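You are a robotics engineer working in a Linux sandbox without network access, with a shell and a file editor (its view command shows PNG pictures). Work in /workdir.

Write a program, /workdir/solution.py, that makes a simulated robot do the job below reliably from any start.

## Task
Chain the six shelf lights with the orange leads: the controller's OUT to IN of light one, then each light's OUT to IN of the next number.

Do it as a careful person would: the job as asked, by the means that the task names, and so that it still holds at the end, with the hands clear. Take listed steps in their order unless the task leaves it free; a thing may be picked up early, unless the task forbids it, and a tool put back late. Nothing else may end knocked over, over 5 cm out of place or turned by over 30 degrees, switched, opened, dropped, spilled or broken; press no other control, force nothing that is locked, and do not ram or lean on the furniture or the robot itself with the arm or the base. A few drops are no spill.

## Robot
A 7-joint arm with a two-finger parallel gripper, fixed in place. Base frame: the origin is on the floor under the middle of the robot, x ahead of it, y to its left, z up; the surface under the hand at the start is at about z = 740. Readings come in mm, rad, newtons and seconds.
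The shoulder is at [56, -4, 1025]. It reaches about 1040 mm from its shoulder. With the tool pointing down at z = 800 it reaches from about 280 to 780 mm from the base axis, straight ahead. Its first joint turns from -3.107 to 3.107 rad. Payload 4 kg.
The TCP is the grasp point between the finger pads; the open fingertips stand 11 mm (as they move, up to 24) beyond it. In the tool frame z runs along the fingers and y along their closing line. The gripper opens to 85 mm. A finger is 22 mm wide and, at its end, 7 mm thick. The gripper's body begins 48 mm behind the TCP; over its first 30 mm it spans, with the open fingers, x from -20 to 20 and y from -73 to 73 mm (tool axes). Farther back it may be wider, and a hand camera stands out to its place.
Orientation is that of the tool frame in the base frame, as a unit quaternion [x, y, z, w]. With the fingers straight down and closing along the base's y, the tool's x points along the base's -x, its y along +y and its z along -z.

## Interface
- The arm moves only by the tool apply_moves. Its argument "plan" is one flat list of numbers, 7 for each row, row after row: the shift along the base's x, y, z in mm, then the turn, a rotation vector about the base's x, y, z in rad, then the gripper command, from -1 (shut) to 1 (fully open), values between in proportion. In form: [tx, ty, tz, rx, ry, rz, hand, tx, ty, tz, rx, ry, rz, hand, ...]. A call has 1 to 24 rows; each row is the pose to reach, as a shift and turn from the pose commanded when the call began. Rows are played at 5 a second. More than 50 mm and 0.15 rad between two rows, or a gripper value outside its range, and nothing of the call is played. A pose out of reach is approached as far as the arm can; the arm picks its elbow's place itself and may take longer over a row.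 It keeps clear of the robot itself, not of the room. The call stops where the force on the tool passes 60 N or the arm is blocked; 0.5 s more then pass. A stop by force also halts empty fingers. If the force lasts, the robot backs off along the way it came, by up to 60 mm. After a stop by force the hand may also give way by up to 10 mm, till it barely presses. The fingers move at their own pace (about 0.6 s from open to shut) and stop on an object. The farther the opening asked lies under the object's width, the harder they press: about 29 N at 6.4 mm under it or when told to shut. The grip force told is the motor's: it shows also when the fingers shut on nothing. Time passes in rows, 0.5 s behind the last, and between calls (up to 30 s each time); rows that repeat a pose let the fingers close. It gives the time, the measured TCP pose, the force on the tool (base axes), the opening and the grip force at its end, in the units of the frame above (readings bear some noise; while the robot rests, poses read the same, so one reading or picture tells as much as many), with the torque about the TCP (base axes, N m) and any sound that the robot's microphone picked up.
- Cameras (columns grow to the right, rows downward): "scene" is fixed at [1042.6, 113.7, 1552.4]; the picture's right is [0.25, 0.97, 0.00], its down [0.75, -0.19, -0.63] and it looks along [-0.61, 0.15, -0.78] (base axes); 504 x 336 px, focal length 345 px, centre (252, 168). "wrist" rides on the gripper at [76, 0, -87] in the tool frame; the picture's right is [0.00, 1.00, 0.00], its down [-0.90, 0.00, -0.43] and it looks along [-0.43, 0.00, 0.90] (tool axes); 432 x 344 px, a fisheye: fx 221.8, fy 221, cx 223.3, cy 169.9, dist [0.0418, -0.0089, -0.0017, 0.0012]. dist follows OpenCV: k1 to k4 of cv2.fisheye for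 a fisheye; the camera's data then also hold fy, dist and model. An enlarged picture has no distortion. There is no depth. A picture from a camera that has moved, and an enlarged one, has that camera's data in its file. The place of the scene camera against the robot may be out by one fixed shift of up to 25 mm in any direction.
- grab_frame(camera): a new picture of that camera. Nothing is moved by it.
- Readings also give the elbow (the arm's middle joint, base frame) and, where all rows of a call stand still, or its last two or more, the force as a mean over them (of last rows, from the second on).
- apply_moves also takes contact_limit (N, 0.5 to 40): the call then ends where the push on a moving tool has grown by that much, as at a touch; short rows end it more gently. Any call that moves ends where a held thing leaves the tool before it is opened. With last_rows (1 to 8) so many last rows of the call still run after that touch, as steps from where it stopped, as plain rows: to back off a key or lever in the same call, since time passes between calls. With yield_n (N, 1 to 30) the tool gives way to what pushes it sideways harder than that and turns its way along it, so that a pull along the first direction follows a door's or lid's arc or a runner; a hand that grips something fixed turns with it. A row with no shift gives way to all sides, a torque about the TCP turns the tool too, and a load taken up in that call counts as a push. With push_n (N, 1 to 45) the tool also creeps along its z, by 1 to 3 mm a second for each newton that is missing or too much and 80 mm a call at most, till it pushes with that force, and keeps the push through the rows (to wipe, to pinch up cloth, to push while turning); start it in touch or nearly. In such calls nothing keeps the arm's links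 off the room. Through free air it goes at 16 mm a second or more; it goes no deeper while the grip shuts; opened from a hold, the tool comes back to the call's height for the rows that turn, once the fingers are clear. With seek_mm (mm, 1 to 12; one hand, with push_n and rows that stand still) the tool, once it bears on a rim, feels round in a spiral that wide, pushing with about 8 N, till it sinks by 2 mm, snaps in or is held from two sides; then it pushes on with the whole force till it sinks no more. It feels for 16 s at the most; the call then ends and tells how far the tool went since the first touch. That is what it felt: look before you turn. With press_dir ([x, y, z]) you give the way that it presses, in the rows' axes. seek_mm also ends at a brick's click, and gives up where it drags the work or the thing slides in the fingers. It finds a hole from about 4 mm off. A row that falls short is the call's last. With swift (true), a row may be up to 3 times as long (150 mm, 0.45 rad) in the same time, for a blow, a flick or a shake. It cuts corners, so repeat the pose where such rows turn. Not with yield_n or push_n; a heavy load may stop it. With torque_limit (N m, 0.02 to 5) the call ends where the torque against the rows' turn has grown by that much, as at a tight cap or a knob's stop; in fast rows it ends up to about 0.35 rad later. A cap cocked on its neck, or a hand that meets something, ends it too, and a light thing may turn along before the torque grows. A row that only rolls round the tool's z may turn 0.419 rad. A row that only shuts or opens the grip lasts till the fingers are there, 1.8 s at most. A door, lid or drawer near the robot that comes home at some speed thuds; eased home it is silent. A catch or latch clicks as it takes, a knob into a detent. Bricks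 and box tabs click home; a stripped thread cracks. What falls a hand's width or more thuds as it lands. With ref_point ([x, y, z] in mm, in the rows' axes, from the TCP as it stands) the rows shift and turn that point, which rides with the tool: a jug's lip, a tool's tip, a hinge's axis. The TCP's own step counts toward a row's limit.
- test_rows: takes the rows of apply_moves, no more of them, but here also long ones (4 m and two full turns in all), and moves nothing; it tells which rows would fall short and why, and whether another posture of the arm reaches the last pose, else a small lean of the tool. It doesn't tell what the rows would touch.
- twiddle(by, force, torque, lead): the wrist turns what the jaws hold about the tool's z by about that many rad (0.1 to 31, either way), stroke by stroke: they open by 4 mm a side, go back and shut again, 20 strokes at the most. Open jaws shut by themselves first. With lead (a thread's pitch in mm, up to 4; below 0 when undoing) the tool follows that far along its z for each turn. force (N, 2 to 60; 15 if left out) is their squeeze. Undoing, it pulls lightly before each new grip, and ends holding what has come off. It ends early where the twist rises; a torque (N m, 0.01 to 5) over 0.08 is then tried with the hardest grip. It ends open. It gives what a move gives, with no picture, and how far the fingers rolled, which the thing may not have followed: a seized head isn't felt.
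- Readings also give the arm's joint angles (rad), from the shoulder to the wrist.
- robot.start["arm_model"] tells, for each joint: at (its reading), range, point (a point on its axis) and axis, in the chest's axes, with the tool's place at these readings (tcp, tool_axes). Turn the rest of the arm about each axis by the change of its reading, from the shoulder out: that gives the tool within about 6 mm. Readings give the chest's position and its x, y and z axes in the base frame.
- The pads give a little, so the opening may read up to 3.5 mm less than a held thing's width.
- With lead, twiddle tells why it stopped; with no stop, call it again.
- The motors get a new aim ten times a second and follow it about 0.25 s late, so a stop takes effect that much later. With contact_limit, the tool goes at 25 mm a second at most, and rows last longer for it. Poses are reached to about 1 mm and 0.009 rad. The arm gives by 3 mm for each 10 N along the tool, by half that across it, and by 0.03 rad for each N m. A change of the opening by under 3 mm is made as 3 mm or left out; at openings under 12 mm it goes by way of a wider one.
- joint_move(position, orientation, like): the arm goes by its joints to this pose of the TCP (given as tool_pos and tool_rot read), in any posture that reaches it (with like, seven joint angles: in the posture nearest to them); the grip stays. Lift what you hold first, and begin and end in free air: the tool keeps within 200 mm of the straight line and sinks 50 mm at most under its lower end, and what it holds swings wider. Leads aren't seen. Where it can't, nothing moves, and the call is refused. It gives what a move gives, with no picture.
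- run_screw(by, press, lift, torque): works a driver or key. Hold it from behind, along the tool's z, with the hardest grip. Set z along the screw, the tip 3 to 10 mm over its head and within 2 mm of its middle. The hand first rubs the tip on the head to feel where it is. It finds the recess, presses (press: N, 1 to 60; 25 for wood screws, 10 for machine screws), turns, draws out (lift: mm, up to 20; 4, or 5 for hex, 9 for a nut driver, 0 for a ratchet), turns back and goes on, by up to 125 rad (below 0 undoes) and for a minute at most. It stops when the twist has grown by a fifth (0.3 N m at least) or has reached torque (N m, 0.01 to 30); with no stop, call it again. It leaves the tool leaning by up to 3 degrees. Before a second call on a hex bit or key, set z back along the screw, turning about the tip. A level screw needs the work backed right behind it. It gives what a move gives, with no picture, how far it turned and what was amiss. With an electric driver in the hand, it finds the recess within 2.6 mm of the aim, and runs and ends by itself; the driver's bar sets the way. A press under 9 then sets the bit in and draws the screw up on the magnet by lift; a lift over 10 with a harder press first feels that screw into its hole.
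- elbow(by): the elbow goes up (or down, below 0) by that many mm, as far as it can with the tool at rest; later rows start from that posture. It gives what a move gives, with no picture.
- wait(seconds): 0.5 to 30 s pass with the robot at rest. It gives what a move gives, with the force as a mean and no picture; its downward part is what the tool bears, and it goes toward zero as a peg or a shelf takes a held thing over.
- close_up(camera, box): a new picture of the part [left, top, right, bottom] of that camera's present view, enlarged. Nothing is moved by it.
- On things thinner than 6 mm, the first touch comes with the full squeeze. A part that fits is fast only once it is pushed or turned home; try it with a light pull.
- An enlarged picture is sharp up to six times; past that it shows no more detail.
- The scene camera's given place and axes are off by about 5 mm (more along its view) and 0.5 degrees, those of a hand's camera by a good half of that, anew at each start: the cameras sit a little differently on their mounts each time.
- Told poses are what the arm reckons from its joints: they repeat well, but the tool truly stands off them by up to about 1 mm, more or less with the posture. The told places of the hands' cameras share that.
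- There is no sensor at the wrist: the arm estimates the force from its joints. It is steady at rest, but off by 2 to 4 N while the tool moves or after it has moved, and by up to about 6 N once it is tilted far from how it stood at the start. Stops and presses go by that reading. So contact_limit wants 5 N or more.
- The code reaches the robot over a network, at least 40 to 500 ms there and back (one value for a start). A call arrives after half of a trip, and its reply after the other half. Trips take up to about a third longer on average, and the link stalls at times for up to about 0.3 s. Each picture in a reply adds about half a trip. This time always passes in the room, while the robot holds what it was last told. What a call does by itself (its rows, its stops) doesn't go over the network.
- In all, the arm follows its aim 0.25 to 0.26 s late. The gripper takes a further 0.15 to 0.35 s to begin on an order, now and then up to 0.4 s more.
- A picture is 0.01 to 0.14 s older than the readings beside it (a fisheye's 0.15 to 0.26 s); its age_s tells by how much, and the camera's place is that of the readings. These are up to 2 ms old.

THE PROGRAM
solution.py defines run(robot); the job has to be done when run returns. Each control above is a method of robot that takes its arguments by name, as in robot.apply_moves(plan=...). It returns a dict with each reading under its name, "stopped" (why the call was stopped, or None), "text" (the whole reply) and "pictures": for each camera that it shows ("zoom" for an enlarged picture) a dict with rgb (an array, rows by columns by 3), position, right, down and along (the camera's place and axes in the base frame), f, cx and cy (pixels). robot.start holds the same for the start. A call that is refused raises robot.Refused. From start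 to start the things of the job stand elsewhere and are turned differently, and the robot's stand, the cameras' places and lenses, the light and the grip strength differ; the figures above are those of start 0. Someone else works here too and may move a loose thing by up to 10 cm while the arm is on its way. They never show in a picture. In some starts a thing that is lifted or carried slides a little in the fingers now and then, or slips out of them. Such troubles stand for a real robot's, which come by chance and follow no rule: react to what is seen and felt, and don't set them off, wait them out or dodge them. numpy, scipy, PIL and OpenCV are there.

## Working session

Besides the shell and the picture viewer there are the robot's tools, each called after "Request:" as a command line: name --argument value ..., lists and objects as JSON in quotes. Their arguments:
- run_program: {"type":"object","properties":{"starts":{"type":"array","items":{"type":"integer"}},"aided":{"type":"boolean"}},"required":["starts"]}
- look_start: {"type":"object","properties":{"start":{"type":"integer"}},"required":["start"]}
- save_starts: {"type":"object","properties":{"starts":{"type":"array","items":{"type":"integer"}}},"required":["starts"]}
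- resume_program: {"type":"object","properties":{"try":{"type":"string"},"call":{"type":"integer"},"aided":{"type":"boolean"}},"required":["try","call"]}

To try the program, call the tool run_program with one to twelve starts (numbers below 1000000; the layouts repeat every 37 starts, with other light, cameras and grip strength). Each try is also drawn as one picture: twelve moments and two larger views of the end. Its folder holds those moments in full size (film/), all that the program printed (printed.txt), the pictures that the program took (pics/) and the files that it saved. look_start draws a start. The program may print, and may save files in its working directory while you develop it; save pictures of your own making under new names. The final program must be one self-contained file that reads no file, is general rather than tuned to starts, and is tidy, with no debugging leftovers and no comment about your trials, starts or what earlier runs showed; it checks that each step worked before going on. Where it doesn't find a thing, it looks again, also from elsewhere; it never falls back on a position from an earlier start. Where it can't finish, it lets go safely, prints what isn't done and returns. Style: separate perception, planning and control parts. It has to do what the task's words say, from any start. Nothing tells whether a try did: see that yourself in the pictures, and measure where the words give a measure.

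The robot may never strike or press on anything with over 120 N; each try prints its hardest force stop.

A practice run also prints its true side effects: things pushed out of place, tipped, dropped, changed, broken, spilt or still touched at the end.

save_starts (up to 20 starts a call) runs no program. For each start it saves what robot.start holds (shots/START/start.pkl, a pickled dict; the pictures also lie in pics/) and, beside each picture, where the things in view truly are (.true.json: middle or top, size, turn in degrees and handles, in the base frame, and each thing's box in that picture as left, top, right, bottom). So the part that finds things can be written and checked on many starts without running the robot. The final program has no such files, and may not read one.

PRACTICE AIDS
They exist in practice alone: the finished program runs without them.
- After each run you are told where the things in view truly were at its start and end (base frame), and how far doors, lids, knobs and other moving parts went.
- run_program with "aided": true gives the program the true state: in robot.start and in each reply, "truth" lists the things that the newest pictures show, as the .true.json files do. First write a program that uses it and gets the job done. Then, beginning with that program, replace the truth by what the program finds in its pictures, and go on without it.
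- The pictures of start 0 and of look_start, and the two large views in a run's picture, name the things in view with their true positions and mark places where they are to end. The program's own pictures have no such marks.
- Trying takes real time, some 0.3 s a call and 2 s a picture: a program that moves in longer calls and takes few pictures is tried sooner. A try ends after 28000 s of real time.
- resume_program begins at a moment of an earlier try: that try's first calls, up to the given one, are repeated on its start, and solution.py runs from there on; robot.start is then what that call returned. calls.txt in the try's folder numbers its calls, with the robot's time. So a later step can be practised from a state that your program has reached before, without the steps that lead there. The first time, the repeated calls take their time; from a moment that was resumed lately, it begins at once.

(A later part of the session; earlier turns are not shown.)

```bash
cd /workdir && ls && wc -l src/*.py solution.py && cat dev/x_pinch.py && cat dev/build.sh
```

```text
bak
dev
pics
runs
shots
solution.py
src
start0
v
   267 src/10_base.py
    80 src/20_view.py
   345 src/30_board.py
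   384 src/40_leads.py
    54 src/50_reach.py
   440 src/55_plan.py
   175 src/60_arm.py
   470 src/70_job.py
  2316 solution.py
  4531 total

_pc=Bench.pinches_cord
def _pin(s,k):
    _D['pc']=_D.get('pc',0)+1
    rng=_D.setdefault('rng',np.random.default_rng(int(abs(_D['job'].arm.robot.start['pictures']['scene']['position'][0])*1000)))
    when=_D.setdefault('when',{2,int(rng.choice([7,9,11,13]))})
    if _D['pc'] in when: _log('PINCH',k); _D['kinds']+='|'; return True
    return _pc(s,k)
Bench.pinches_cord=_pin
#!/bin/bash
cd /workdir
if [ "$1" = final ]; then cat src/*.py > solution.py; else cat src/*.py dev/hooks.py $1 > solution.py; fi
cat src/*.py > dev/sol.py
python3 -c "import ast;ast.parse(open('solution.py').read())"
```

```bash
cd /workdir && cat src/70_job.py
```

```text
# --------------------------------------------------------------------------
# Control: handling a plug
# --------------------------------------------------------------------------

class Hand:
    """Takes plugs, carries them and pushes them home."""

    FREE_HEIGHT = 235.0
    FIRM_PUSH, HARD_PUSH = 24.0, 40.0
    HOPS = 1.6 * np.array([[0, 0], [-2, 0], [2, 0], [1, 2], [-1, 2], [-1, -2], [1, -2], [4, 0], [-4, 0],
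                           [-3, 2], [-3, -2], [3, -2], [3, 2], [6, 0], [-6, 0], [0, 4], [0, -4]])

    def __init__(self, arm, camera, board):
        self.arm, self.camera, self.board = arm, camera, board
        self.earlier_snaps = 0

    def above(self, pose):
        height = max(pose.position[2], self.board.table + self.FREE_HEIGHT)
        return drawn_in(Pose(level(pose.position) + UP * height, pose.azimuth, np.clip(pose.tilt, -25 * DEG, 25 * DEG)))

    @property
    def holds_plug(self):
        return self.arm.opening == 0 and GRIP_GAP - 2.5 < self.arm.gap < GRIP_GAP * np.sqrt(2)

    @property
    def has_snapped(self):
        """Whether the plug that was taken last has been heard to snap in."""
        return self.arm.heard["snap"] > self.earlier_snaps

    def get_ready(self, plan):
        """Go to above the plug, in a posture from which the whole plan can be followed."""
        arm, hover = self.arm, drawn_in(plan.grip.backed(APPROACH), 5)
        course = [hover, *plan.course, plan.course[-1].shifted(-UP * (HOVER + PIN_LENGTH))]
        arm.opening = FULL_GAP / 2
        if arm.travel(self.above(hover)) and arm.can_follow(course):
            return True
        return arm.reposture(self.above(hover)) and arm.can_follow(course)

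    def aimed(self, grip):
        """The grip, corrected by a look at the plug from close by."""
        sighting = Sighting([self.camera.detail(grip.plug.centre, 45)], self.board)
        seen = sighting.refined([grip.plug], hold=(0.1, 0.1, 10, 1000, 1000, 30))[0]
        shift = seen.centre - grip.plug.centre
        if norm(shift) > 6 or seen.misfit > 1.2 or seen.direction @ grip.plug.direction < np.cos(14 * DEG):
            raise StepFailed("the plug is not where it was seen")
        return replace(grip, plug=Plug(seen.centre, grip.plug.axes), pose=grip.pose.shifted(shift))

    def take(self, grip):
        """Close the fingers on a plug; give its place in the tool frame."""
        arm, self.earlier_snaps = self.arm, self.arm.heard["snap"]
        if not arm.follow([drawn_in(grip.backed(APPROACH), 5)], step=25, settle=3):
            raise StepFailed("the way to the plug is blocked")
        grip = self.aimed(grip)
        arm.set_opening(grip.gap)
        arm.follow([grip.backed(25)], step=15)
        arm.follow([grip.pose], step=5, settle=1, contact_limit=8)
        if norm(arm.pose.position - grip.pose.position) > 5:
            raise StepFailed("the fingers do not get round the plug")
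        held = replace(grip, pose=arm.pose).held
        arm.set_opening(0)
        if not self.holds_plug:
            raise StepFailed("the fingers did not close on the plug's body")
        return held

    def carry(self, way):
        arrived = self.arm.follow(way, step=14, settle=3)
        if not self.holds_plug:
            raise StepFailed("the plug slipped out of the fingers")
        if not arrived:
            raise StepFailed("the plug's way is blocked")

    def press(self, force):
        """Push the held plug down, unless it has snapped in."""
        if not self.has_snapped:
            self.arm.press_down(40, contact_limit=force)

    def push_home(self, held, socket):
        """Touch the housing beside a socket with the held plug's pin.  Set the pin down lightly
        on the socket, and round about it, till it sinks deeper than that; then push the plug in."""
        arm = self.arm
        aim = plugging_pose(held, socket, arm.pose.azimuth)
        ways = turn(UP * aim.azimuth)[:, :2]
        arm.follow([aim.shifted(ways @ [0, 7] + 5 * UP)], step=4, settle=1, contact_limit=8)
        rim = arm.touch_down()
        for hop in self.HOPS:
            arm.follow([pose.at_height(rim + 4) for pose in (arm.pose, aim.shifted(ways @ hop))], step=3, settle=2)
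            arm.press_down(10, 6)
            rim = max(rim, arm.height)
            if rim - arm.height > 1.2:
                self.press(self.FIRM_PUSH)
                self.press(self.HARD_PUSH if rim - arm.height > 4.5 else self.FIRM_PUSH)
                if not self.has_snapped and (rim - arm.height > PIN_LENGTH + 2 or not self.holds_plug):
                    raise StepFailed("the plug has given way in the fingers")
                if self.has_snapped or rim - arm.height > 3.5:
                    return
        raise StepFailed("the plug does not find its socket")

    def put_back(self, plan):
        """Take the held plug back along its way, to where it was picked up."""
        arm, start = self.arm, plan.grip.pose
        course = densify([start, *plan.course], 30, 0.3)
        passed = np.argmin([norm(pose.position - arm.pose.position) + 100 * norm(pose.angles - arm.pose.angles) for pose in course])
        if arm.follow(course[passed:0:-1] + [start.shifted(20 * UP)], step=14):
            arm.follow([start.shifted(4 * UP)], step=5, contact_limit=8)

    def let_go(self):
        """Open the fingers and draw them out from among the cords."""
        arm = self.arm
        if arm.opening == 0:
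            room = self.board.distance_beside(arm.pose.to_base(UP * FINGERTIP)) - 20
            arm.set_opening(np.clip(2 * room, OPEN_GAPS[1], 52))
        if arm.height < self.board.table + self.FREE_HEIGHT - 10:
            back = drawn_in(arm.pose.shifted(45 * unit(UP - 2 * arm.pose.axes[:, 2])), 0)
            arm.follow([back], step=12)
            arm.follow([self.above(back.shifted(-50 * back.axes[:, 2]))], step=20)


# --------------------------------------------------------------------------
# Control: looking about
# --------------------------------------------------------------------------

class Lookout:
    """Moves the cameras so as to find the board and to keep track of the leads."""

    def __init__(self, arm):
        self.arm = arm
        self.camera, self.scene = HandCamera(arm), SceneCamera(arm)
        self.board = self.bench = self.table = None
        self.phases = itertools.count(0.0, 2.4)
        self.board_pictures, self.table_views, self.lying = [], [], np.zeros((0, 3))

    def wide_views(self):
        """Views in which to look for the board: the scene camera's, then the hand camera's as well, from all round."""
        for angle in np.array([0, 40, -40, 20, -20]) * DEG:
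            place = rough_board_place(self.scene.overview())
            if place is not None:
                yield self.scene.cover(ring(place, 380))
            target = level(SHOULDER) + 520 * heading(angle) + UP * SURFACE_GUESS
            yield from self.camera.tour(viewpoints(target, SURFACE_GUESS + 480, 1, 0), ring(target, 500))

    def find_board(self):
        """Find the board and tell its sockets apart; tell whether that has worked."""
        for view in self.wide_views():
            place = rough_board_place(view)
            if place is not None:
                try:
                    self.study_board(np.mean(find_lenses(view, place) or [place], axis=0))
                    return True
                except StepFailed as failure:
                    print(f"Looking for the lights: {failure}; looking again.")
        return False

    def felt_top(self, board):
        """The height of the sockets, from a light touch on a light's housing."""
        arm = self.arm
        spot = min(board.lenses - NUMBER_OFFSET * board.axes[:, 1], key=lambda place: abs(norm(level(place - SHOULDER)) - 500))
        over = Pose(spot + UP * (FINGERTIP + 8), outward(spot))
        high = drawn_in(over.shifted(150 * UP))
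        arm.opening = 0
        try:
            if not (arm.travel(high) and arm.follow([over], step=20, settle=2)):
                raise StepFailed("the lights are out of reach")
            top = arm.touch_down() - FINGERTIP + RIM_HEIGHT
        finally:
            arm.follow([high], step=20)
        if abs(top - board.top) > 5:
            raise StepFailed("the lights are not felt where they were seen")
        return top

    def study_board(self, middle):
        """Read the board from close by; then calibrate the hand camera anew with the board's height as felt."""
        def reading(*known):
            mount, holes = calibrate(self.board_pictures, *known)
            views = [View(picture, mount) for picture in self.board_pictures]
            board = read_board(views, holes)
            return board, mount, white_of(views, board)

        poses = viewpoints(middle, middle[2] + 315, 8, 24 * DEG, next(self.phases), 100 * DEG)
        self.board_pictures = self.board_pictures[-8:] + [view.picture for view in self.camera.tour(poses, ring(middle, 225))]
        board = reading(middle)[0]
        self.board, self.camera.mount, self.camera.white = reading(level(board.middle) + UP * self.felt_top(board), 0.1)
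        self.bench = Bench(self.board)

    def follow_board(self, views):
        """Find the board anew if the views show that it has moved."""
        board = self.board
        misses = board.misses(*board_marks(views, board.middle))
        if len(misses) >= 2 and np.median(misses) > 1:
            poses = viewpoints(board.middle, board.top + 360, 5, 20 * DEG, next(self.phases))
            views = self.camera.tour(poses, ring(board.middle, 215 + min(5 * np.median(misses), 90)))
            self.bench.move_with_board(*board.move_onto(*board_marks(views, board.middle)))

    def step_aside(self):
        """Take the arm out of the scene camera's view of the work."""
        out = outward(self.board.middle)
        side = out + 35 * DEG * np.sign(wrap(out - outward(self.scene.whole.position)))
        self.arm.travel(Pose(level(SHOULDER) + 340 * heading(side) + UP * (self.board.table + 330), side))

    def look(self, points, count=4):
        """Look at some points from several sides, and learn what lies there."""
        middle = (points.min(axis=0) + points.max(axis=0)) / 2
        height = self.board.table + np.clip(2.0 * norm(points - middle).max() + 60, 340, 440)
        around = (points[:, None] + ring(np.zeros(3), 45, 6)).reshape(-1, 3)
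        views = self.camera.tour(viewpoints(middle, height, count, 22 * DEG, next(self.phases)), around)
        if len(views) >= 2:
            self.follow_board(views)
            self.bench.update(Sighting(views, self.board))
        return views

    def look_at_sockets(self, numbers, radius=60.0):
        sockets = self.board.sockets[numbers]
        self.look(np.vstack([sockets, *(ring(socket + 50 * UP, radius, 6) for socket in sockets)]))

    def look_round(self, place, radius):
        self.look(np.vstack([ring(level(place) + UP * self.board.table, radius), level(place) + UP * (self.board.top + 70)]), 5)

    def look_at_board(self):
        for half in np.array_split(np.argsort(self.board.local(self.board.sockets)[:, 0]), 2):
            self.look_at_sockets(half, 30)

    def survey(self):
        """Look closely wherever the scene camera shows orange that is no part of a known lead."""
        board, bench = self.board, self.bench
        self.step_aside()
        picture = self.scene.cover(board.corners(0) + UP * TOP_HEIGHT).picture
        if self.table is None:
            self.scene.mount = fit_scene_mount(picture, board)
            self.scene.white = white_of([View(picture, self.scene.mount)], board)
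        scene = View(picture, self.scene.mount)
        spots = np.concatenate([orange_spots(self.scene.cover(ring(corner, 260)), board) for corner in board.corners(10)])
        visits = np.zeros(len(spots))
        for _ in range(8):
            known = scene.on_level(scene.project(points_of(bench.leads))[0], board.table + BODY_HALF)
            open_spots = (nearest_distance(spots, known) > 25) & (visits < 2)
            if len(bench.leads) >= len(board.links) or open_spots.sum() < 10:
                break
            patch = biggest_patch(spots[open_spots])
            near = nearest_distance(spots, patch) < 20
            again = int(visits[near].min())
            self.table_views += self.look(np.vstack([patch, ring(patch.mean(axis=0), 170 * again)]), 3 + again)
            visits += near
        self.map_table()

    def search(self):
        """Look at the board and all round it with the hand camera, till a loose lead is found."""
        corners = self.board.corners(70)
        for place in [self.board.middle, *(corners + np.roll(corners, 1, axis=0)) / 2, *corners]:
            if not self.bench.loose:
                self.look_round(place, 200)
        self.map_table()

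    def map_table(self):
        points = points_of(self.bench.loose)
        self.lying = np.vstack([self.lying, points[np.abs(points[:, 2] - self.board.table - 4) < 6]])
        self.table = Table(self.table_views[:16], self.board, self.lying)


# --------------------------------------------------------------------------
# Control: the job
# --------------------------------------------------------------------------

class Job:
    """Joins the links of the chain one after the other, going by what the cameras show."""

    MOST_STEPS, STEPS_OF_A_SEARCH = 36, 7

    def __init__(self, arm, lookout):
        self.arm, self.lookout, self.board, self.bench = arm, lookout, lookout.board, lookout.bench
        self.hand = Hand(arm, lookout.camera, self.board)
        self.snapped = set()
        self.tried, self.vain_looks = [], 0
        self.steps, self.freed = Counter(), Counter()
        self.surveyed = False

    @property
    def open_links(self):
        return [link for link in self.board.links if link not in self.bench.arches or {2 * link, 2 * link + 1} - self.snapped]

    @property
    def planner(self):
        return Planner(self.bench, self.lookout.table)

    def choose(self, *choices):
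        """The best plan.  Each choice is a surcharge and its plans, which are made only if they may win."""
        best = []
        for surcharge, plans in sorted(choices, key=FIRST):
            if not best or best[0][0] > surcharge + 2:
                best = cheapest(best + [(surcharge + plan.cost + sum(map(plan.likeness, self.tried)), plan) for plan in plans], 1)
        return best[0][1] if best else None

    def put_down(self, plan):
        """Put down a plug that is still held after a plan has failed, unless it is
        caught in something.  A loose lead is laid out anew."""
        arm = self.arm
        carried = arm.opening == 0 and arm.gap > 1.5 and norm(arm.pose.position - plan.grip.pose.position) > 12
        if carried and arm.follow([arm.pose.shifted(15 * UP)], step=2, contact_limit=8):
            grip = replace(plan.grip, plug=plan.grip.held.in_base(arm.pose), pose=arm.pose)
            anew = plan.kind == "open" and self.choose((0, self.planner.laying_out(Lead.stub(grip.plug), [grip])))
            if anew and arm.can_follow(anew.way):
                arm.follow(anew.way, step=14, contact_limit=15)
            else:
                self.hand.put_back(plan)

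    def move_plug(self, plan):
        hand, number = self.hand, plan.socket
        try:
            held = hand.take(plan.grip)
            self.snapped.discard(self.bench.socket_of(plan.grip.plug))
            if plan.kind == "press":
                hand.press(hand.HARD_PUSH)
            else:
                self.bench.forget(plan.grip.plug)
                hand.carry(plan.way)
                if number is not None:
                    hand.push_home(held, self.board.sockets[number])
            if number is not None and hand.has_snapped:
                self.snapped.add(number)
                self.bench.standing[number] = Plug(seated_plug(self.board.sockets[number]).centre, held.in_base(self.arm.pose).axes)
        except StepFailed:
            self.put_down(plan)
            place = plan.grip.held.in_base(self.arm.pose).centre
            hand.let_go()
            self.surveyed = False
            self.lookout.look_round(place, 150)
            raise
        hand.let_go()

    def carry_out(self, plan):
        """Move a plug as planned and look at the result."""
        bench, plug = self.bench, plan.grip.plug
        self.tried.append(plan)
        if not self.hand.get_ready(plan):
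            raise StepFailed("the arm cannot follow the plan")
        pops_due = self.arm.heard["pop"] + (bench.socket_of(plug) in self.snapped)
        ends = {bench.socket_of(end) for lead in bench.leads if lead.has(plug) for end in lead.plugs}
        anchor = plan.socket if plan.socket is not None else min(ends - {None, bench.socket_of(plug)}, default=None)
        self.move_plug(plan)
        if plan.lay is None:
            self.lookout.look_at_sockets([anchor, anchor ^ 1])
        elif anchor is None:
            self.lookout.look(plan.lay.point(np.array([0, -CORD_LENGTH - 50])))
        else:
            socket = self.board.sockets[anchor]
            self.lookout.look(np.vstack([socket, socket + 85 * UP, ring(plan.lay.centre, 45), ring((socket + plan.lay.centre) / 2, 60)]))
        if self.arm.heard["pop"] > pops_due:
            self.check_seats()

    def check_seats(self):
        """Look at all sockets; a plug that is gone or stands proud of the others no longer counts as snapped in."""
        self.lookout.look_at_board()
        heights = {number: plug.centre[2] for number, plug in enumerate(self.bench.standing) if plug}
        self.snapped &= {number for number, height in heights.items() if height < np.median(list(heights.values())) + 3}

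    def begin_link(self, link):
        """A plan for a link whose sockets are both empty; or a look, where more has to be known."""
        bench, planner = self.bench, self.planner
        if not self.surveyed and len(bench.leads) < len(self.board.links):
            self.surveyed = True
            self.lookout.survey()
            return None
        leads = [way for lead in bench.loose for way in (lead, lead.reversed())]
        strays = list(map(Lead.stub, bench.strays))
        plan = self.choose((0, planner.opening(link, leads)), (7, planner.fetching(leads)),
                           (12, planner.opening(link, strays)), (24, planner.fetching(strays)))
        if plan is None:
            self.steps[link] += self.STEPS_OF_A_SEARCH
            bench.leads = [lead for lead in bench.leads if lead not in bench.loose]
            self.lookout.survey()
            self.lookout.search()
        return plan

    def trace_link(self, filled):
        """Find out where the cord from a link's filled sockets goes.  Two plugs whose cords are hidden
        belong together if no other plug is within reach; otherwise one is taken out again."""
        bench, sockets = self.bench, self.board.sockets[filled]
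        ends = [bench.standing[number] for number in filled]
        ends += [plug for plug in bench.strays if nearest_distance(plug.centre, sockets) < CORD_LENGTH]
        if self.vain_looks < 3:
            self.vain_looks += 1
            self.lookout.look_round(sockets.mean(axis=0), (270 - 50 * self.vain_looks) / len(filled))
        elif len(ends) == 2:
            bulge = np.outer(np.sin(np.linspace(0, np.pi, 30)), 50 * UP)
            bench.leads.append(Lead(tuple(ends), np.linspace(*(plug.point(TAIL_END) for plug in ends), len(bulge)) + bulge))
        else:
            return self.choose((0, self.planner.unplugging(filled[0])))
        return None

    def finish_link(self, link, anchor):
        """A plan for a link whose lead stands in the socket `anchor`."""
        bench, planner, lead = self.bench, self.planner, self.bench.lead_from(anchor)
        if bench.standing[anchor ^ 1]:
            return self.choose((0, planner.fetching([lead])))
        plan = self.choose((0, planner.closing(anchor)), (6, planner.relaying(anchor)), (24, planner.opening(link, [lead])))
        if plan is None:
            bench.forget(lead.plugs[1])
        return plan

    def reseat(self, number):
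        """A plan for a plug that stands in its socket but has not snapped in: push it home or, if that
        fails, take it out.  One that withstands the push and is seen to sit all the way down is home already."""
        pushed = any(plan.kind == "press" and plan.socket == number for plan in self.tried)
        if pushed and self.bench.standing[number].centre[2] < seated_plug(self.board.sockets[number]).centre[2] + 1.2:
            self.snapped.add(number)
            return None
        plan = self.choose((0, self.planner.pressing(number)), (8, self.planner.unplugging(number)))
        if plan is None:
            self.lookout.look_at_sockets([number])
        return plan

    def free_pinched_cord(self, number):
        """Take the plug in a socket out again, if a cord is caught under it."""
        if self.bench.pinches_cord(number) and self.freed[number] < 2:
            plan = self.choose((0, self.planner.unplugging(number)))
            if plan and plan.cost < 20:
                self.freed[number] += 1
                self.carry_out(plan)

    def next_plan(self, link):
        bench = self.bench
        self.snapped &= {number for number, plug in enumerate(bench.standing) if plug}
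        filled = [number for number in (2 * link, 2 * link + 1) if bench.standing[number]]
        traced = sorted(filter(bench.lead_from, filled), key=lambda number: number in self.snapped)
        if not filled:
            return self.begin_link(link)
        if not traced:
            return self.trace_link(filled)
        if traced[0] not in self.snapped:
            return self.reseat(traced[0])
        return self.finish_link(link, traced[0])

    def advance(self, link):
        """Do the next thing toward joining a link: a look, or one move of a plug."""
        plan = self.next_plan(link)
        if plan and plan.grip.plug.blur > Bench.SHARP and self.vain_looks < 5:
            self.vain_looks += 1
            leads = [lead for lead in self.bench.leads if lead.has(plan.grip.plug)]
            self.lookout.look(np.vstack([points_of(leads), ring(plan.grip.plug.centre, 30)]))
        elif plan:
            self.vain_looks = 0
            self.carry_out(plan)
            if plan.socket is not None:
                self.free_pinched_cord(plan.socket)

    def work(self):
        while self.open_links and self.steps[self.open_links[0]] < self.MOST_STEPS:
            link = self.open_links[0]
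            self.steps[link] += 1
            try:
                self.advance(link)
                if link not in self.open_links:
                    self.tried, self.surveyed = [], False
                if not self.open_links:
                    self.check_seats()
            except StepFailed as failure:
                print(f"Lead to light {link + 1}: {failure}; trying again.")


def run(robot):
    arm = Arm(robot)
    lookout = Lookout(arm)
    if not lookout.find_board():
        print("Not done: the lights were not found, so no lead is plugged in.")
        return
    job = Job(arm, lookout)
    try:
        job.work()
    finally:
        job.hand.let_go()
    for link in job.open_links:
        print(f"Not done: the lead from {f'light {link}' if link else 'the controller'} to light {link + 1}.")
```

```bash
cd /workdir && cat dev/hooks.py && dev/build.sh dev/x_pinch.py && tail -12 solution.py && cp -r src bak/v022
```

```text
# ---------------- dev hooks ----------------
import pickle as _pk, time as _tm, traceback as _tb
np.set_printoptions(precision=1,suppress=True,linewidth=220)
_D={'n':0,'truth':[],'t':0,'log':[],'job':None,'sum':[]}
_STD=('mean force','stops so far','time','tool_pos','tool_rot','ft_force','moment','finger_gap','finger_force','joint angles','elbow','chest position','chest axes',"joints allow a turn about the tool's z of")
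def _log(*a):
    s=' '.join(str(round(float(x),2)) if isinstance(x,(float,np.floating)) else str(x) for x in a); _D['log'].append(f"[{_D['t']:.0f}] {s}")
    open('log.txt','a').write(_D['log'][-1]+'\n')
class _Proxy:
    def __init__(s,r): s._r=r; s.start=r.start; s.Refused=r.Refused
    def __getattr__(s,name):
        f=getattr(s._r,name)
        def g(**k):
            try: r=f(**k)
            except s.Refused as e: _log('  refused',name,str(e)[:150]); raise
            _D['t']=r.get('time',_D['t']) or _D['t']
            if _D['t']>_D.get('limit',2300): _D['limit']=1e9; raise RuntimeError('dev time limit')
            for p in r.get('pictures',{}).values(): p['truth']=r.get('truth') or []; _D['truth']=p['truth']
            if name in('apply_moves','joint_move'):
                ex=[l for l in r['text'].split('\n') if l.split(':')[0] not in _STD and l]
                if ex or r['stopped'] or name=='joint_move' or 'push_n' in k: _log('  ',name,{a:b for a,b in k.items() if a in('push_n','seek_mm','contact_limit')},r['tool_pos'],'F',r['ft_force'],'gap',r['finger_gap'],str(ex or r['stopped']).replace('; the commanded pose is now the measured one','').split(': the force on the tool changed')[0][:200])
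            if name=='test_rows' and 'would fall short' in r['text']: _log('   test:',r['text'][:200].replace('\n',' '))
            return r
        return g
def _pv(v): return dict(picture=v.picture,hand=v.hand and (v.hand[0].position,v.hand[0].angles,v.hand[1]))
def _pp(p): return p and (p.centre,p.axes,p.misfit)
def _bench(b): return dict(standing=[_pp(p) for p in b.standing],leads=[([_pp(p) for p in l.plugs],l.cord,l.doubt) for l in b.leads],strays=[_pp(p) for p in b.strays])
def _save(kind,**k):
    j=_D['job'].lookout; b=j.board; _D['n']+=1
    _pk.dump(dict(k,board=(b.lenses,b.axes[:,0],{k+1:b.sockets[2*k+1] for k in b.links},{k:b.sockets[2*k] for k in b.links}),cam=(j.camera.mount,j.camera.white),scn=(j.scene.mount,j.scene.white),table=j.table and (j.table.corner,j.table.depth.astype(np.float32))),open(f"{_D['n']:03d}_{kind}.pkl",'wb')); return _D['n']
def _uv(p): b=_D['job'].board; return np.rint((p-b.sockets[3])@b.axes+[0,0,TOP_HEIGHT]).astype(int)
def _ang(a): return round((a-bearing(_D['job'].board.axes[:,1]))/DEG)
def _tp(p,T):
    T=[t for t in T if t['name']=='orange plug']
    if not T: return None
    t=min(T,key=lambda t:norm(np.array(t['centre'])-p.centre))
    return t if norm(np.array(t['centre'])-p.centre)<20 else None
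def _cmp(p,T):
    t=_tp(p,T)
    return f"err {p.centre-t['centre']} tilt {np.arccos(abs(p.direction[2]))/DEG:.0f}/{t.get('tilt')}" if t else '-'
def _wrap(cls,name,before=None,after=None):
    f=getattr(cls,name)
    def g(s,*a,**k):
        c=before(s,*a,**k) if before else None
        r=f(s,*a,**k)
        if after: after(s,r,c,*a,**k)
        return r
    setattr(cls,name,g)
def _upd(s,r,c,sg):
    n=_save('look',views=[_pv(v) for v in sg.views],before=c,after=_bench(s))
    nm=lambda p: s.socket_of(p) if s.socket_of(p) is not None else tuple(_uv(p.centre).tolist())
    _log('look',n,len(sg.views),''.join('x' if p else '.' for p in s.standing),' '.join(f"{nm(l.plugs[0])}-{nm(l.plugs[1])}:{l.doubt:.0f}" for l in s.leads).replace(', ',','),'strays',[nm(p) for p in s.strays])
_wrap(Bench,'update',lambda s,sg:_bench(s),_upd)
def _rdy(s,plan):
    _D['kinds']=_D.get('kinds','')+plan.kind[0]
    g=plan.grip; _log('plan',plan.kind,plan.cost,'grip',_uv(g.plug.centre),'pitch',round(-np.arcsin(g.plug.direction[2])/DEG),'c',g.cost,'slant',round(g.slant/DEG),'az',_ang(g.pose.azimuth),'roll',round(g.pose.roll/DEG),'->',plan.socket,'az',_ang(plan.course[-1].azimuth),'aside',plan.way and round(norm(level(plan.way[-2].position-plan.way[-1].position))),'spot',plan.lay and (_uv(plan.lay.centre)[:2].tolist(),_ang(bearing(plan.lay.direction))))
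_wrap(Hand,'get_ready',_rdy)
_det=HandCamera.detail
def _detail(s,*a): v=_det(s,*a); _D['detail']=v; return v
HandCamera.detail=_detail
_aim=Hand.aimed
def _aimed(s,g):
    try: r=_aim(s,g)
    finally: n=_save('aim',view=_pv(_D['detail']),plug=_pp(g.plug))
    _log(' aim',n,r.plug.centre-g.plug.centre,_cmp(r.plug,_D['truth'])); return r
Hand.aimed=_aimed
def _meas(s,held,sock):
    p=held.in_base(s.arm.pose); a=s.camera.detail(p.centre,36)
    n=_save('held',wrist=_pv(a),held=_pp(held)); t=_tp(p,a.picture['truth'])
    _log(' held',n,held.centre,round(np.arcsin(held.direction[0])/DEG),'true',t and (s.arm.pose.to_tool(np.array(t['centre'])),t.get('tilt')),'gap',s.arm.gap)
_wrap(Hand,'push_home',_meas)
_wrap(Bench,'move_with_board',lambda s,a,b:(_log('BOARD MOVED',b.position-a.position,b.azimuth/DEG),_D['sum'].append('board')))
_wrap(Lookout,'felt_top',None,lambda s,r,c,b:_log('TOP seen',b.top,'felt',r))
_wrap(Arm,'press_down',lambda s,*a,**k:s.pose.position,lambda s,r,c,*a,**k:(_log('  down',a[0],k.get('contact_limit'),r,s.pose.position-c),a[0]==11 and _D.update(kinds=_D.get('kinds','')+'.')))
_init=Job.__init__
def _ji(s,*r): _D['job']=s; _init(s,*r)
Job.__init__=_ji
_sf=StepFailed.__init__
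def _sfi(s,*a): _sf(s,*a); _log('FAIL',*a,_D['job'] and (_D['job'].arm.pose.position,_D['job'].arm.gap)); _D['sum'].append(f"{_D['t']:.0f}:{a[0][4:24]}")
StepFailed.__init__=_sfi
_run=run
_print=print
def print(*a): _print(*a) if 'trying again' not in str(a[0]) else 0
def run(robot):
    t0=_tm.time()
    try: _run(_Proxy(robot))
    except Exception: open('trace.txt','w').write(_tb.format_exc()); print(_tb.format_exc()[-60:])
    j=_D['job']
    print('real',round(_tm.time()-t0),'sim',_D['t'],j and j.open_links,_D.get('kinds'),j and {k:v for k,v in j.arm.heard.items() if k!='heard'},_D['sum'][:8])
    if j: j.lookout.step_aside(); cv2.imwrite('end.png',j.lookout.scene.cover(ring(j.board.middle,300)).picture['rgb'][...,::-1])
    j=_D['job']
    print('real',round(_tm.time()-t0),'sim',_D['t'],j and j.open_links,_D.get('kinds'),j and {k:v for k,v in j.arm.heard.items() if k!='heard'},_D['sum'][:8])
    if j: j.lookout.step_aside(); cv2.imwrite('end.png',j.lookout.scene.cover(ring(j.board.middle,300)).picture['rgb'][...,::-1])

_pc=Bench.pinches_cord
def _pin(s,k):
    _D['pc']=_D.get('pc',0)+1
    rng=_D.setdefault('rng',np.random.default_rng(int(abs(_D['job'].arm.robot.start['pictures']['scene']['position'][0])*1000)))
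    when=_D.setdefault('when',{2,int(rng.choice([7,9,11,13]))})
    if _D['pc'] in when: _log('PINCH',k); _D['kinds']+='|'; return True
    return _pc(s,k)
Bench.pinches_cord=_pin
```

Request:
run_program --starts '[14800,14803,14805,14807,14809,14811]' --aided true

```text
start 14800: the program ran to its end; ended at 1237 s after 768 calls; force stops 0; side effects: none; picture: runs/022_start14800/film.png
truly, at the start (base frame, mm): orange lead middle [291.0, 507.0, 744.0]; orange plug middle [199.0, 395.0, 746.0], turned -39.0 degrees; orange plug middle [383.0, 618.0, 746.0], turned -39.0 degrees; orange lead middle [331.0, 235.0, 744.0]; orange plug middle [424.0, 124.0, 746.0], turned 40.0 degrees; orange plug middle [238.0, 346.0, 746.0], turned 40.0 degrees; orange lead middle [367.0, 261.0, 744.0]; orange plug middle [467.0, 157.0, 746.0], turned 44.0 degrees; orange plug middle [267.0, 366.0, 746.0], turned 44.0 degrees; orange lead middle [397.0, 282.0, 744.0]; orange plug middle [496.0, 176.0, 746.0], turned 43.0 degrees; orange plug middle [298.0, 388.0, 746.0], turned 43.0 degrees; orange lead middle [658.0, 202.0, 744.0]; orange plug middle [553.0, 103.0, 746.0], turned -47.0 degrees; orange plug middle [763.0, 302.0, 746.0], turned -47.0 degrees; orange lead middle [780.0, 233.0, 744.0]
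truly, at the end (base frame, mm): orange lead middle [388.0, 502.0, 839.0]; orange plug middle [448.0, 479.0, 788.0], turned 54.0 degrees; orange plug middle [335.0, 457.0, 788.0], turned 105.0 degrees; orange lead middle [440.0, 413.0, 831.0]; orange plug middle [492.0, 442.0, 788.0], turned 153.0 degrees; orange plug middle [434.0, 373.0, 788.0], turned -93.0 degrees; orange lead middle [410.0, 588.0, 829.0]; orange plug middle [393.0, 525.0, 789.0], turned -39.0 degrees; orange plug middle [451.0, 582.0, 788.0], turned -144.0 degrees; orange lead middle [464.0, 385.0, 822.0]; orange plug middle [390.0, 410.0, 788.0], turned -157.0 degrees; orange plug middle [547.0, 395.0, 788.0], turned -132.0 degrees; orange lead middle [558.0, 299.0, 852.0]; orange plug middle [588.0, 242.0, 789.0], turned 43.0 degrees; orange plug middle [489.0, 326.0, 788.0], turned 67.0 degrees; orange lead middle [581.0, 306.0, 857.0]
real 2594 sim 1230.3 [] oc|rcpocococ|rcococ {'snap': 14, 'pop': 2} ['board', '362:plug has given way i']

start 14803: the program ran to its end; ended at 1447 s after 821 calls; force stops 0; side effects: none; picture: runs/022_start14803/film.png
truly, at the start (base frame, mm): orange lead middle [343.0, 497.0, 744.0]; orange plug middle [238.0, 397.0, 746.0], turned -47.0 degrees; orange plug middle [449.0, 596.0, 746.0], turned -47.0 degrees; orange lead middle [497.0, 154.0, 744.0]; orange plug middle [585.0, 39.0, 746.0], turned 39.0 degrees; orange plug middle [428.0, 280.0, 746.0], turned 22.0 degrees; orange lead middle [441.0, 221.0, 744.0]; orange plug middle [547.0, 122.0, 746.0], turned 45.0 degrees; orange plug middle [340.0, 324.0, 746.0], turned 39.0 degrees; orange lead middle [519.0, 225.0, 744.0]; orange plug middle [623.0, 125.0, 746.0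], turned 46.0 degrees; orange plug middle [414.0, 325.0, 746.0], turned 46.0 degrees; orange lead middle [851.0, 202.0, 744.0]; orange plug middle [725.0, 130.0, 746.0], turned -60.0 degrees; orange plug middle [975.0, 277.0, 746.0], turned -58.0 degrees; orange lead middle [772.0, 81.0, 744.0]
truly, at the end (base frame, mm): orange lead middle [533.0, 551.0, 832.0]; orange plug middle [498.0, 495.0, 788.0], turned -158.0 degrees; orange plug middle [561.0, 546.0, 788.0], turned -155.0 degrees; orange lead middle [590.0, 354.0, 844.0]; orange plug middle [527.0, 339.0, 788.0], turned 69.0 degrees; orange plug middle [591.0, 404.0, 788.0], turned 54.0 degrees; orange lead middle [478.0, 467.0, 835.0]; orange plug middle [549.0, 444.0, 788.0], turned 36.0 degrees; orange plug middle [435.0, 431.0, 788.0], turned -106.0 degrees; orange lead middle [551.0, 360.0, 836.0]; orange plug middle [641.0, 353.0, 788.0], turned 18.0 degrees; orange plug middle [486.0, 380.0, 788.0], turned -117.0 degrees; orange lead middle [626.0, 302.0, 846.0]; orange plug middle [683.0, 312.0, 788.0], turned -15.0 degrees; orange plug middle [619.0, 248.0, 788.0], turned -138.0 degrees; orange lead middle [659.0, 256.0, 823.0]
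real 2999 sim 1438.8 [] oc|rpocococ|rcocppforc {'snap': 13, 'pop': 1} ["276:plug's way is blocke", 'board']

start 14805: the program ran to its end; ended at 1299 s after 778 calls; force stops 0; side effects: none; picture: runs/022_start14805/film.png
truly, at the start (base frame, mm): orange lead middle [245.0, 545.0, 744.0]; orange plug middle [120.0, 471.0, 746.0], turned -59.0 degrees; orange plug middle [369.0, 619.0, 746.0], turned -59.0 degrees; orange lead middle [327.0, 253.0, 744.0]; orange plug middle [430.0, 151.0, 746.0], turned 45.0 degrees; orange plug middle [225.0, 355.0, 746.0], turned 45.0 degrees; orange lead middle [354.0, 275.0, 744.0]; orange plug middle [458.0, 173.0, 746.0], turned 46.0 degrees; orange plug middle [251.0, 376.0, 746.0], turned 46.0 degrees; orange lead middle [378.0, 310.0, 744.0]; orange plug middle [481.0, 207.0, 746.0], turned 45.0 degrees; orange plug middle [276.0, 412.0, 746.0], turned 45.0 degrees; orange lead middle [607.0, 165.0, 744.0]; orange plug middle [495.0, 72.0, 746.0], turned -50.0 degrees; orange plug middle [718.0, 258.0, 746.0], turned -50.0 degrees; orange lead middle [762.0, 227.0, 744.0]
truly, at the end (base frame, mm): orange lead middle [300.0, 544.0, 814.0]; orange plug middle [270.0, 500.0, 788.0], turned 82.0 degrees; orange plug middle [310.0, 570.0, 788.0], turned 153.0 degrees; orange lead middle [273.0, 475.0, 823.0]; orange plug middle [335.0, 471.0, 789.0], turned 74.0 degrees; orange plug middle [232.0, 418.0, 788.0], turned 113.0 degrees; orange lead middle [372.0, 373.0, 827.0]; orange plug middle [297.0, 388.0, 789.0], turned -152.0 degrees; orange plug middle [453.0, 416.0, 789.0], turned -101.0 degrees; orange lead middle [512.0, 345.0, 813.0]; orange plug middle [506.0, 392.0, 789.0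], turned -133.0 degrees; orange plug middle [468.0, 310.0, 788.0], turned -173.0 degrees; orange lead middle [372.0, 392.0, 863.0]; orange plug middle [350.0, 364.0, 788.0], turned 20.0 degrees; orange plug middle [388.0, 446.0, 788.0], turned 11.0 degrees; orange lead middle [470.0, 290.0, 817.0]
real 2779 sim 1291.6 [] oc|rcococococ|rcfoc {'snap': 14, 'pop': 2} ["261:plug's way is blocke", 'board', 'board']

start 14807: the program ran to its end; ended at 1226 s after 774 calls; force stops 0; side effects: none; picture: runs/022_start14807/film.png
truly, at the start (base frame, mm): orange lead middle [282.0, 573.0, 744.0]; orange plug middle [195.0, 458.0, 746.0], turned -37.0 degrees; orange plug middle [370.0, 688.0, 746.0], turned -37.0 degrees; orange lead middle [350.0, 287.0, 744.0]; orange plug middle [444.0, 177.0, 746.0], turned 40.0 degrees; orange plug middle [257.0, 398.0, 746.0], turned 40.0 degrees; orange lead middle [363.0, 335.0, 744.0]; orange plug middle [466.0, 233.0, 746.0], turned 45.0 degrees; orange plug middle [261.0, 438.0, 746.0], turned 45.0 degrees; orange lead middle [392.0, 366.0, 744.0]; orange plug middle [501.0, 271.0, 746.0], turned 49.0 degrees; orange plug middle [284.0, 462.0, 746.0], turned 49.0 degrees; orange lead middle [629.0, 281.0, 745.0]; orange plug middle [515.0, 191.0, 746.0], turned -50.0 degrees; orange plug middle [746.0, 365.0, 748.0], turned -55.0 degrees; orange lead middle [728.0, 358.0, 744.0]
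truly, at the end (base frame, mm): orange lead middle [450.0, 589.0, 822.0]; orange plug middle [386.0, 564.0, 788.0], turned 44.0 degrees; orange plug middle [442.0, 623.0, 789.0], turned -103.0 degrees; orange lead middle [466.0, 478.0, 821.0]; orange plug middle [546.0, 441.0, 788.0], turned 25.0 degrees; orange plug middle [388.0, 449.0, 788.0], turned -109.0 degrees; orange lead middle [381.0, 540.0, 840.0]; orange plug middle [331.0, 494.0, 788.0], turned -74.0 degrees; orange plug middle [443.0, 520.0, 788.0], turned -122.0 degrees; orange lead middle [392.0, 367.0, 744.0]; orange plug middle [501.0, 271.0, 746.0], turned 49.0 degrees; orange plug middle [282.0, 460.0, 746.0], turned 53.0 degrees; orange lead middle [443.0, 481.0, 839.0]; orange plug middle [433.0, 414.0, 788.0], turned -29.0 degrees; orange plug middle [489.0, 485.0, 788.0], turned -125.0 degrees; orange lead middle [559.0, 341.0, 854.0]
Not done: the lead from light 5 to light 6.
real 2541 sim 1220.6 [5] forc|rrcococfococ {'snap': 11, 'pop': 1} ['board']

start 14809: the program ran to its end; ended at 1523 s after 967 calls; force stops 0; side effects: none; picture: runs/022_start14809/film.png
truly, at the start (base frame, mm): orange lead middle [349.0, 493.0, 744.0]; orange plug middle [242.0, 395.0, 746.0], turned -48.0 degrees; orange plug middle [457.0, 590.0, 746.0], turned -48.0 degrees; orange lead middle [484.0, 143.0, 744.0]; orange plug middle [592.0, 47.0, 746.0], turned 48.0 degrees; orange plug middle [376.0, 239.0, 746.0], turned 48.0 degrees; orange lead middle [474.0, 213.0, 744.0]; orange plug middle [578.0, 113.0, 746.0], turned 46.0 degrees; orange plug middle [370.0, 314.0, 746.0], turned 46.0 degrees; orange lead middle [495.0, 255.0, 744.0]; orange plug middle [597.0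, 152.0, 746.0], turned 45.0 degrees; orange plug middle [392.0, 357.0, 746.0], turned 45.0 degrees; orange lead middle [811.0, 190.0, 744.0]; orange plug middle [692.0, 109.0, 746.0], turned -55.0 degrees; orange plug middle [930.0, 273.0, 746.0], turned -53.0 degrees; orange lead middle [778.0, 130.0, 744.0]
truly, at the end (base frame, mm): orange lead middle [566.0, 498.0, 845.0]; orange plug middle [505.0, 479.0, 788.0], turned 39.0 degrees; orange plug middle [566.0, 532.0, 788.0], turned -23.0 degrees; orange lead middle [592.0, 345.0, 851.0]; orange plug middle [536.0, 324.0, 788.0], turned 71.0 degrees; orange plug middle [598.0, 390.0, 788.0], turned 34.0 degrees; orange lead middle [564.0, 348.0, 828.0]; orange plug middle [650.0, 339.0, 788.0], turned 36.0 degrees; orange plug middle [494.0, 365.0, 788.0], turned -101.0 degrees; orange lead middle [495.0, 443.0, 852.0]; orange plug middle [442.0, 415.0, 788.0], turned -157.0 degrees; orange plug middle [557.0, 429.0, 788.0], turned -140.0 degrees; orange lead middle [673.0, 238.0, 831.0]; orange plug middle [693.0, 299.0, 789.0], turned 141.0 degrees; orange plug middle [629.0, 234.0, 788.0], turned 124.0 degrees; orange lead middle [661.0, 268.0, 806.0]
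real 3733 sim 1516.6 [] oc|rcocococccfocfoo|focp {'snap': 14, 'pop': 2} ['622:fingers did not clos', '681:plug has given way i', 'board', 'board', 'board']

start 14811: the program ran to its end; ended at 1388 s after 948 calls; force stops 0; side effects: none; picture: runs/022_start14811/film.png
truly, at the start (base frame, mm): orange lead middle [402.0, 510.0, 744.0]; orange plug middle [317.0, 393.0, 746.0], turned -36.0 degrees; orange plug middle [488.0, 627.0, 746.0], turned -36.0 degrees; orange lead middle [503.0, 211.0, 744.0]; orange plug middle [599.0, 102.0, 746.0], turned 41.0 degrees; orange plug middle [408.0, 320.0, 746.0], turned 41.0 degrees; orange lead middle [505.0, 264.0, 744.0]; orange plug middle [607.0, 162.0, 746.0], turned 45.0 degrees; orange plug middle [403.0, 367.0, 746.0], turned 45.0 degrees; orange lead middle [530.0, 290.0, 744.0]; orange plug middle [633.0, 188.0, 746.0], turned 45.0 degrees; orange plug middle [428.0, 392.0, 746.0], turned 45.0 degrees; orange lead middle [869.0, 226.0, 743.0]; orange plug middle [741.0, 157.0, 746.0], turned -60.0 degrees; orange plug middle [992.0, 301.0, 746.0], turned -54.0 degrees; orange lead middle [764.0, 158.0, 746.0]
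truly, at the end (base frame, mm): orange lead middle [452.0, 525.0, 823.0]; orange plug middle [478.0, 540.0, 789.0], turned 45.0 degrees; orange plug middle [431.0, 474.0, 788.0], turned -10.0 degrees; orange lead middle [435.0, 450.0, 837.0]; orange plug middle [495.0, 439.0, 789.0], turned 49.0 degrees; orange plug middle [387.0, 395.0, 789.0], turned 107.0 degrees; orange lead middle [537.0, 379.0, 840.0]; orange plug middle [450.0, 360.0, 788.0], turned -129.0 degrees; orange plug middle [608.0, 375.0, 788.0], turned -150.0 degrees; orange lead middle [509.0, 263.0, 744.0]; orange plug middle [633.0, 187.0, 746.0], turned 56.0 degrees; orange plug middle [383.0, 334.0, 746.0], turned 61.0 degrees; orange lead middle [637.0, 287.0, 848.0]; orange plug middle [564.0, 297.0, 788.0], turned -59.0 degrees; orange plug middle [678.0, 234.0, 788.0], turned -142.0 degrees; orange lead middle [523.0, 365.0, 866.0]
Not done: the lead from light 5 to light 6.
real 2919 sim 1382.1 [5] foc|ropcococfoc|rcfoc {'snap': 13, 'pop': 3} ['board', 'board', 'board', 'board', 'board', 'board', 'board']
```

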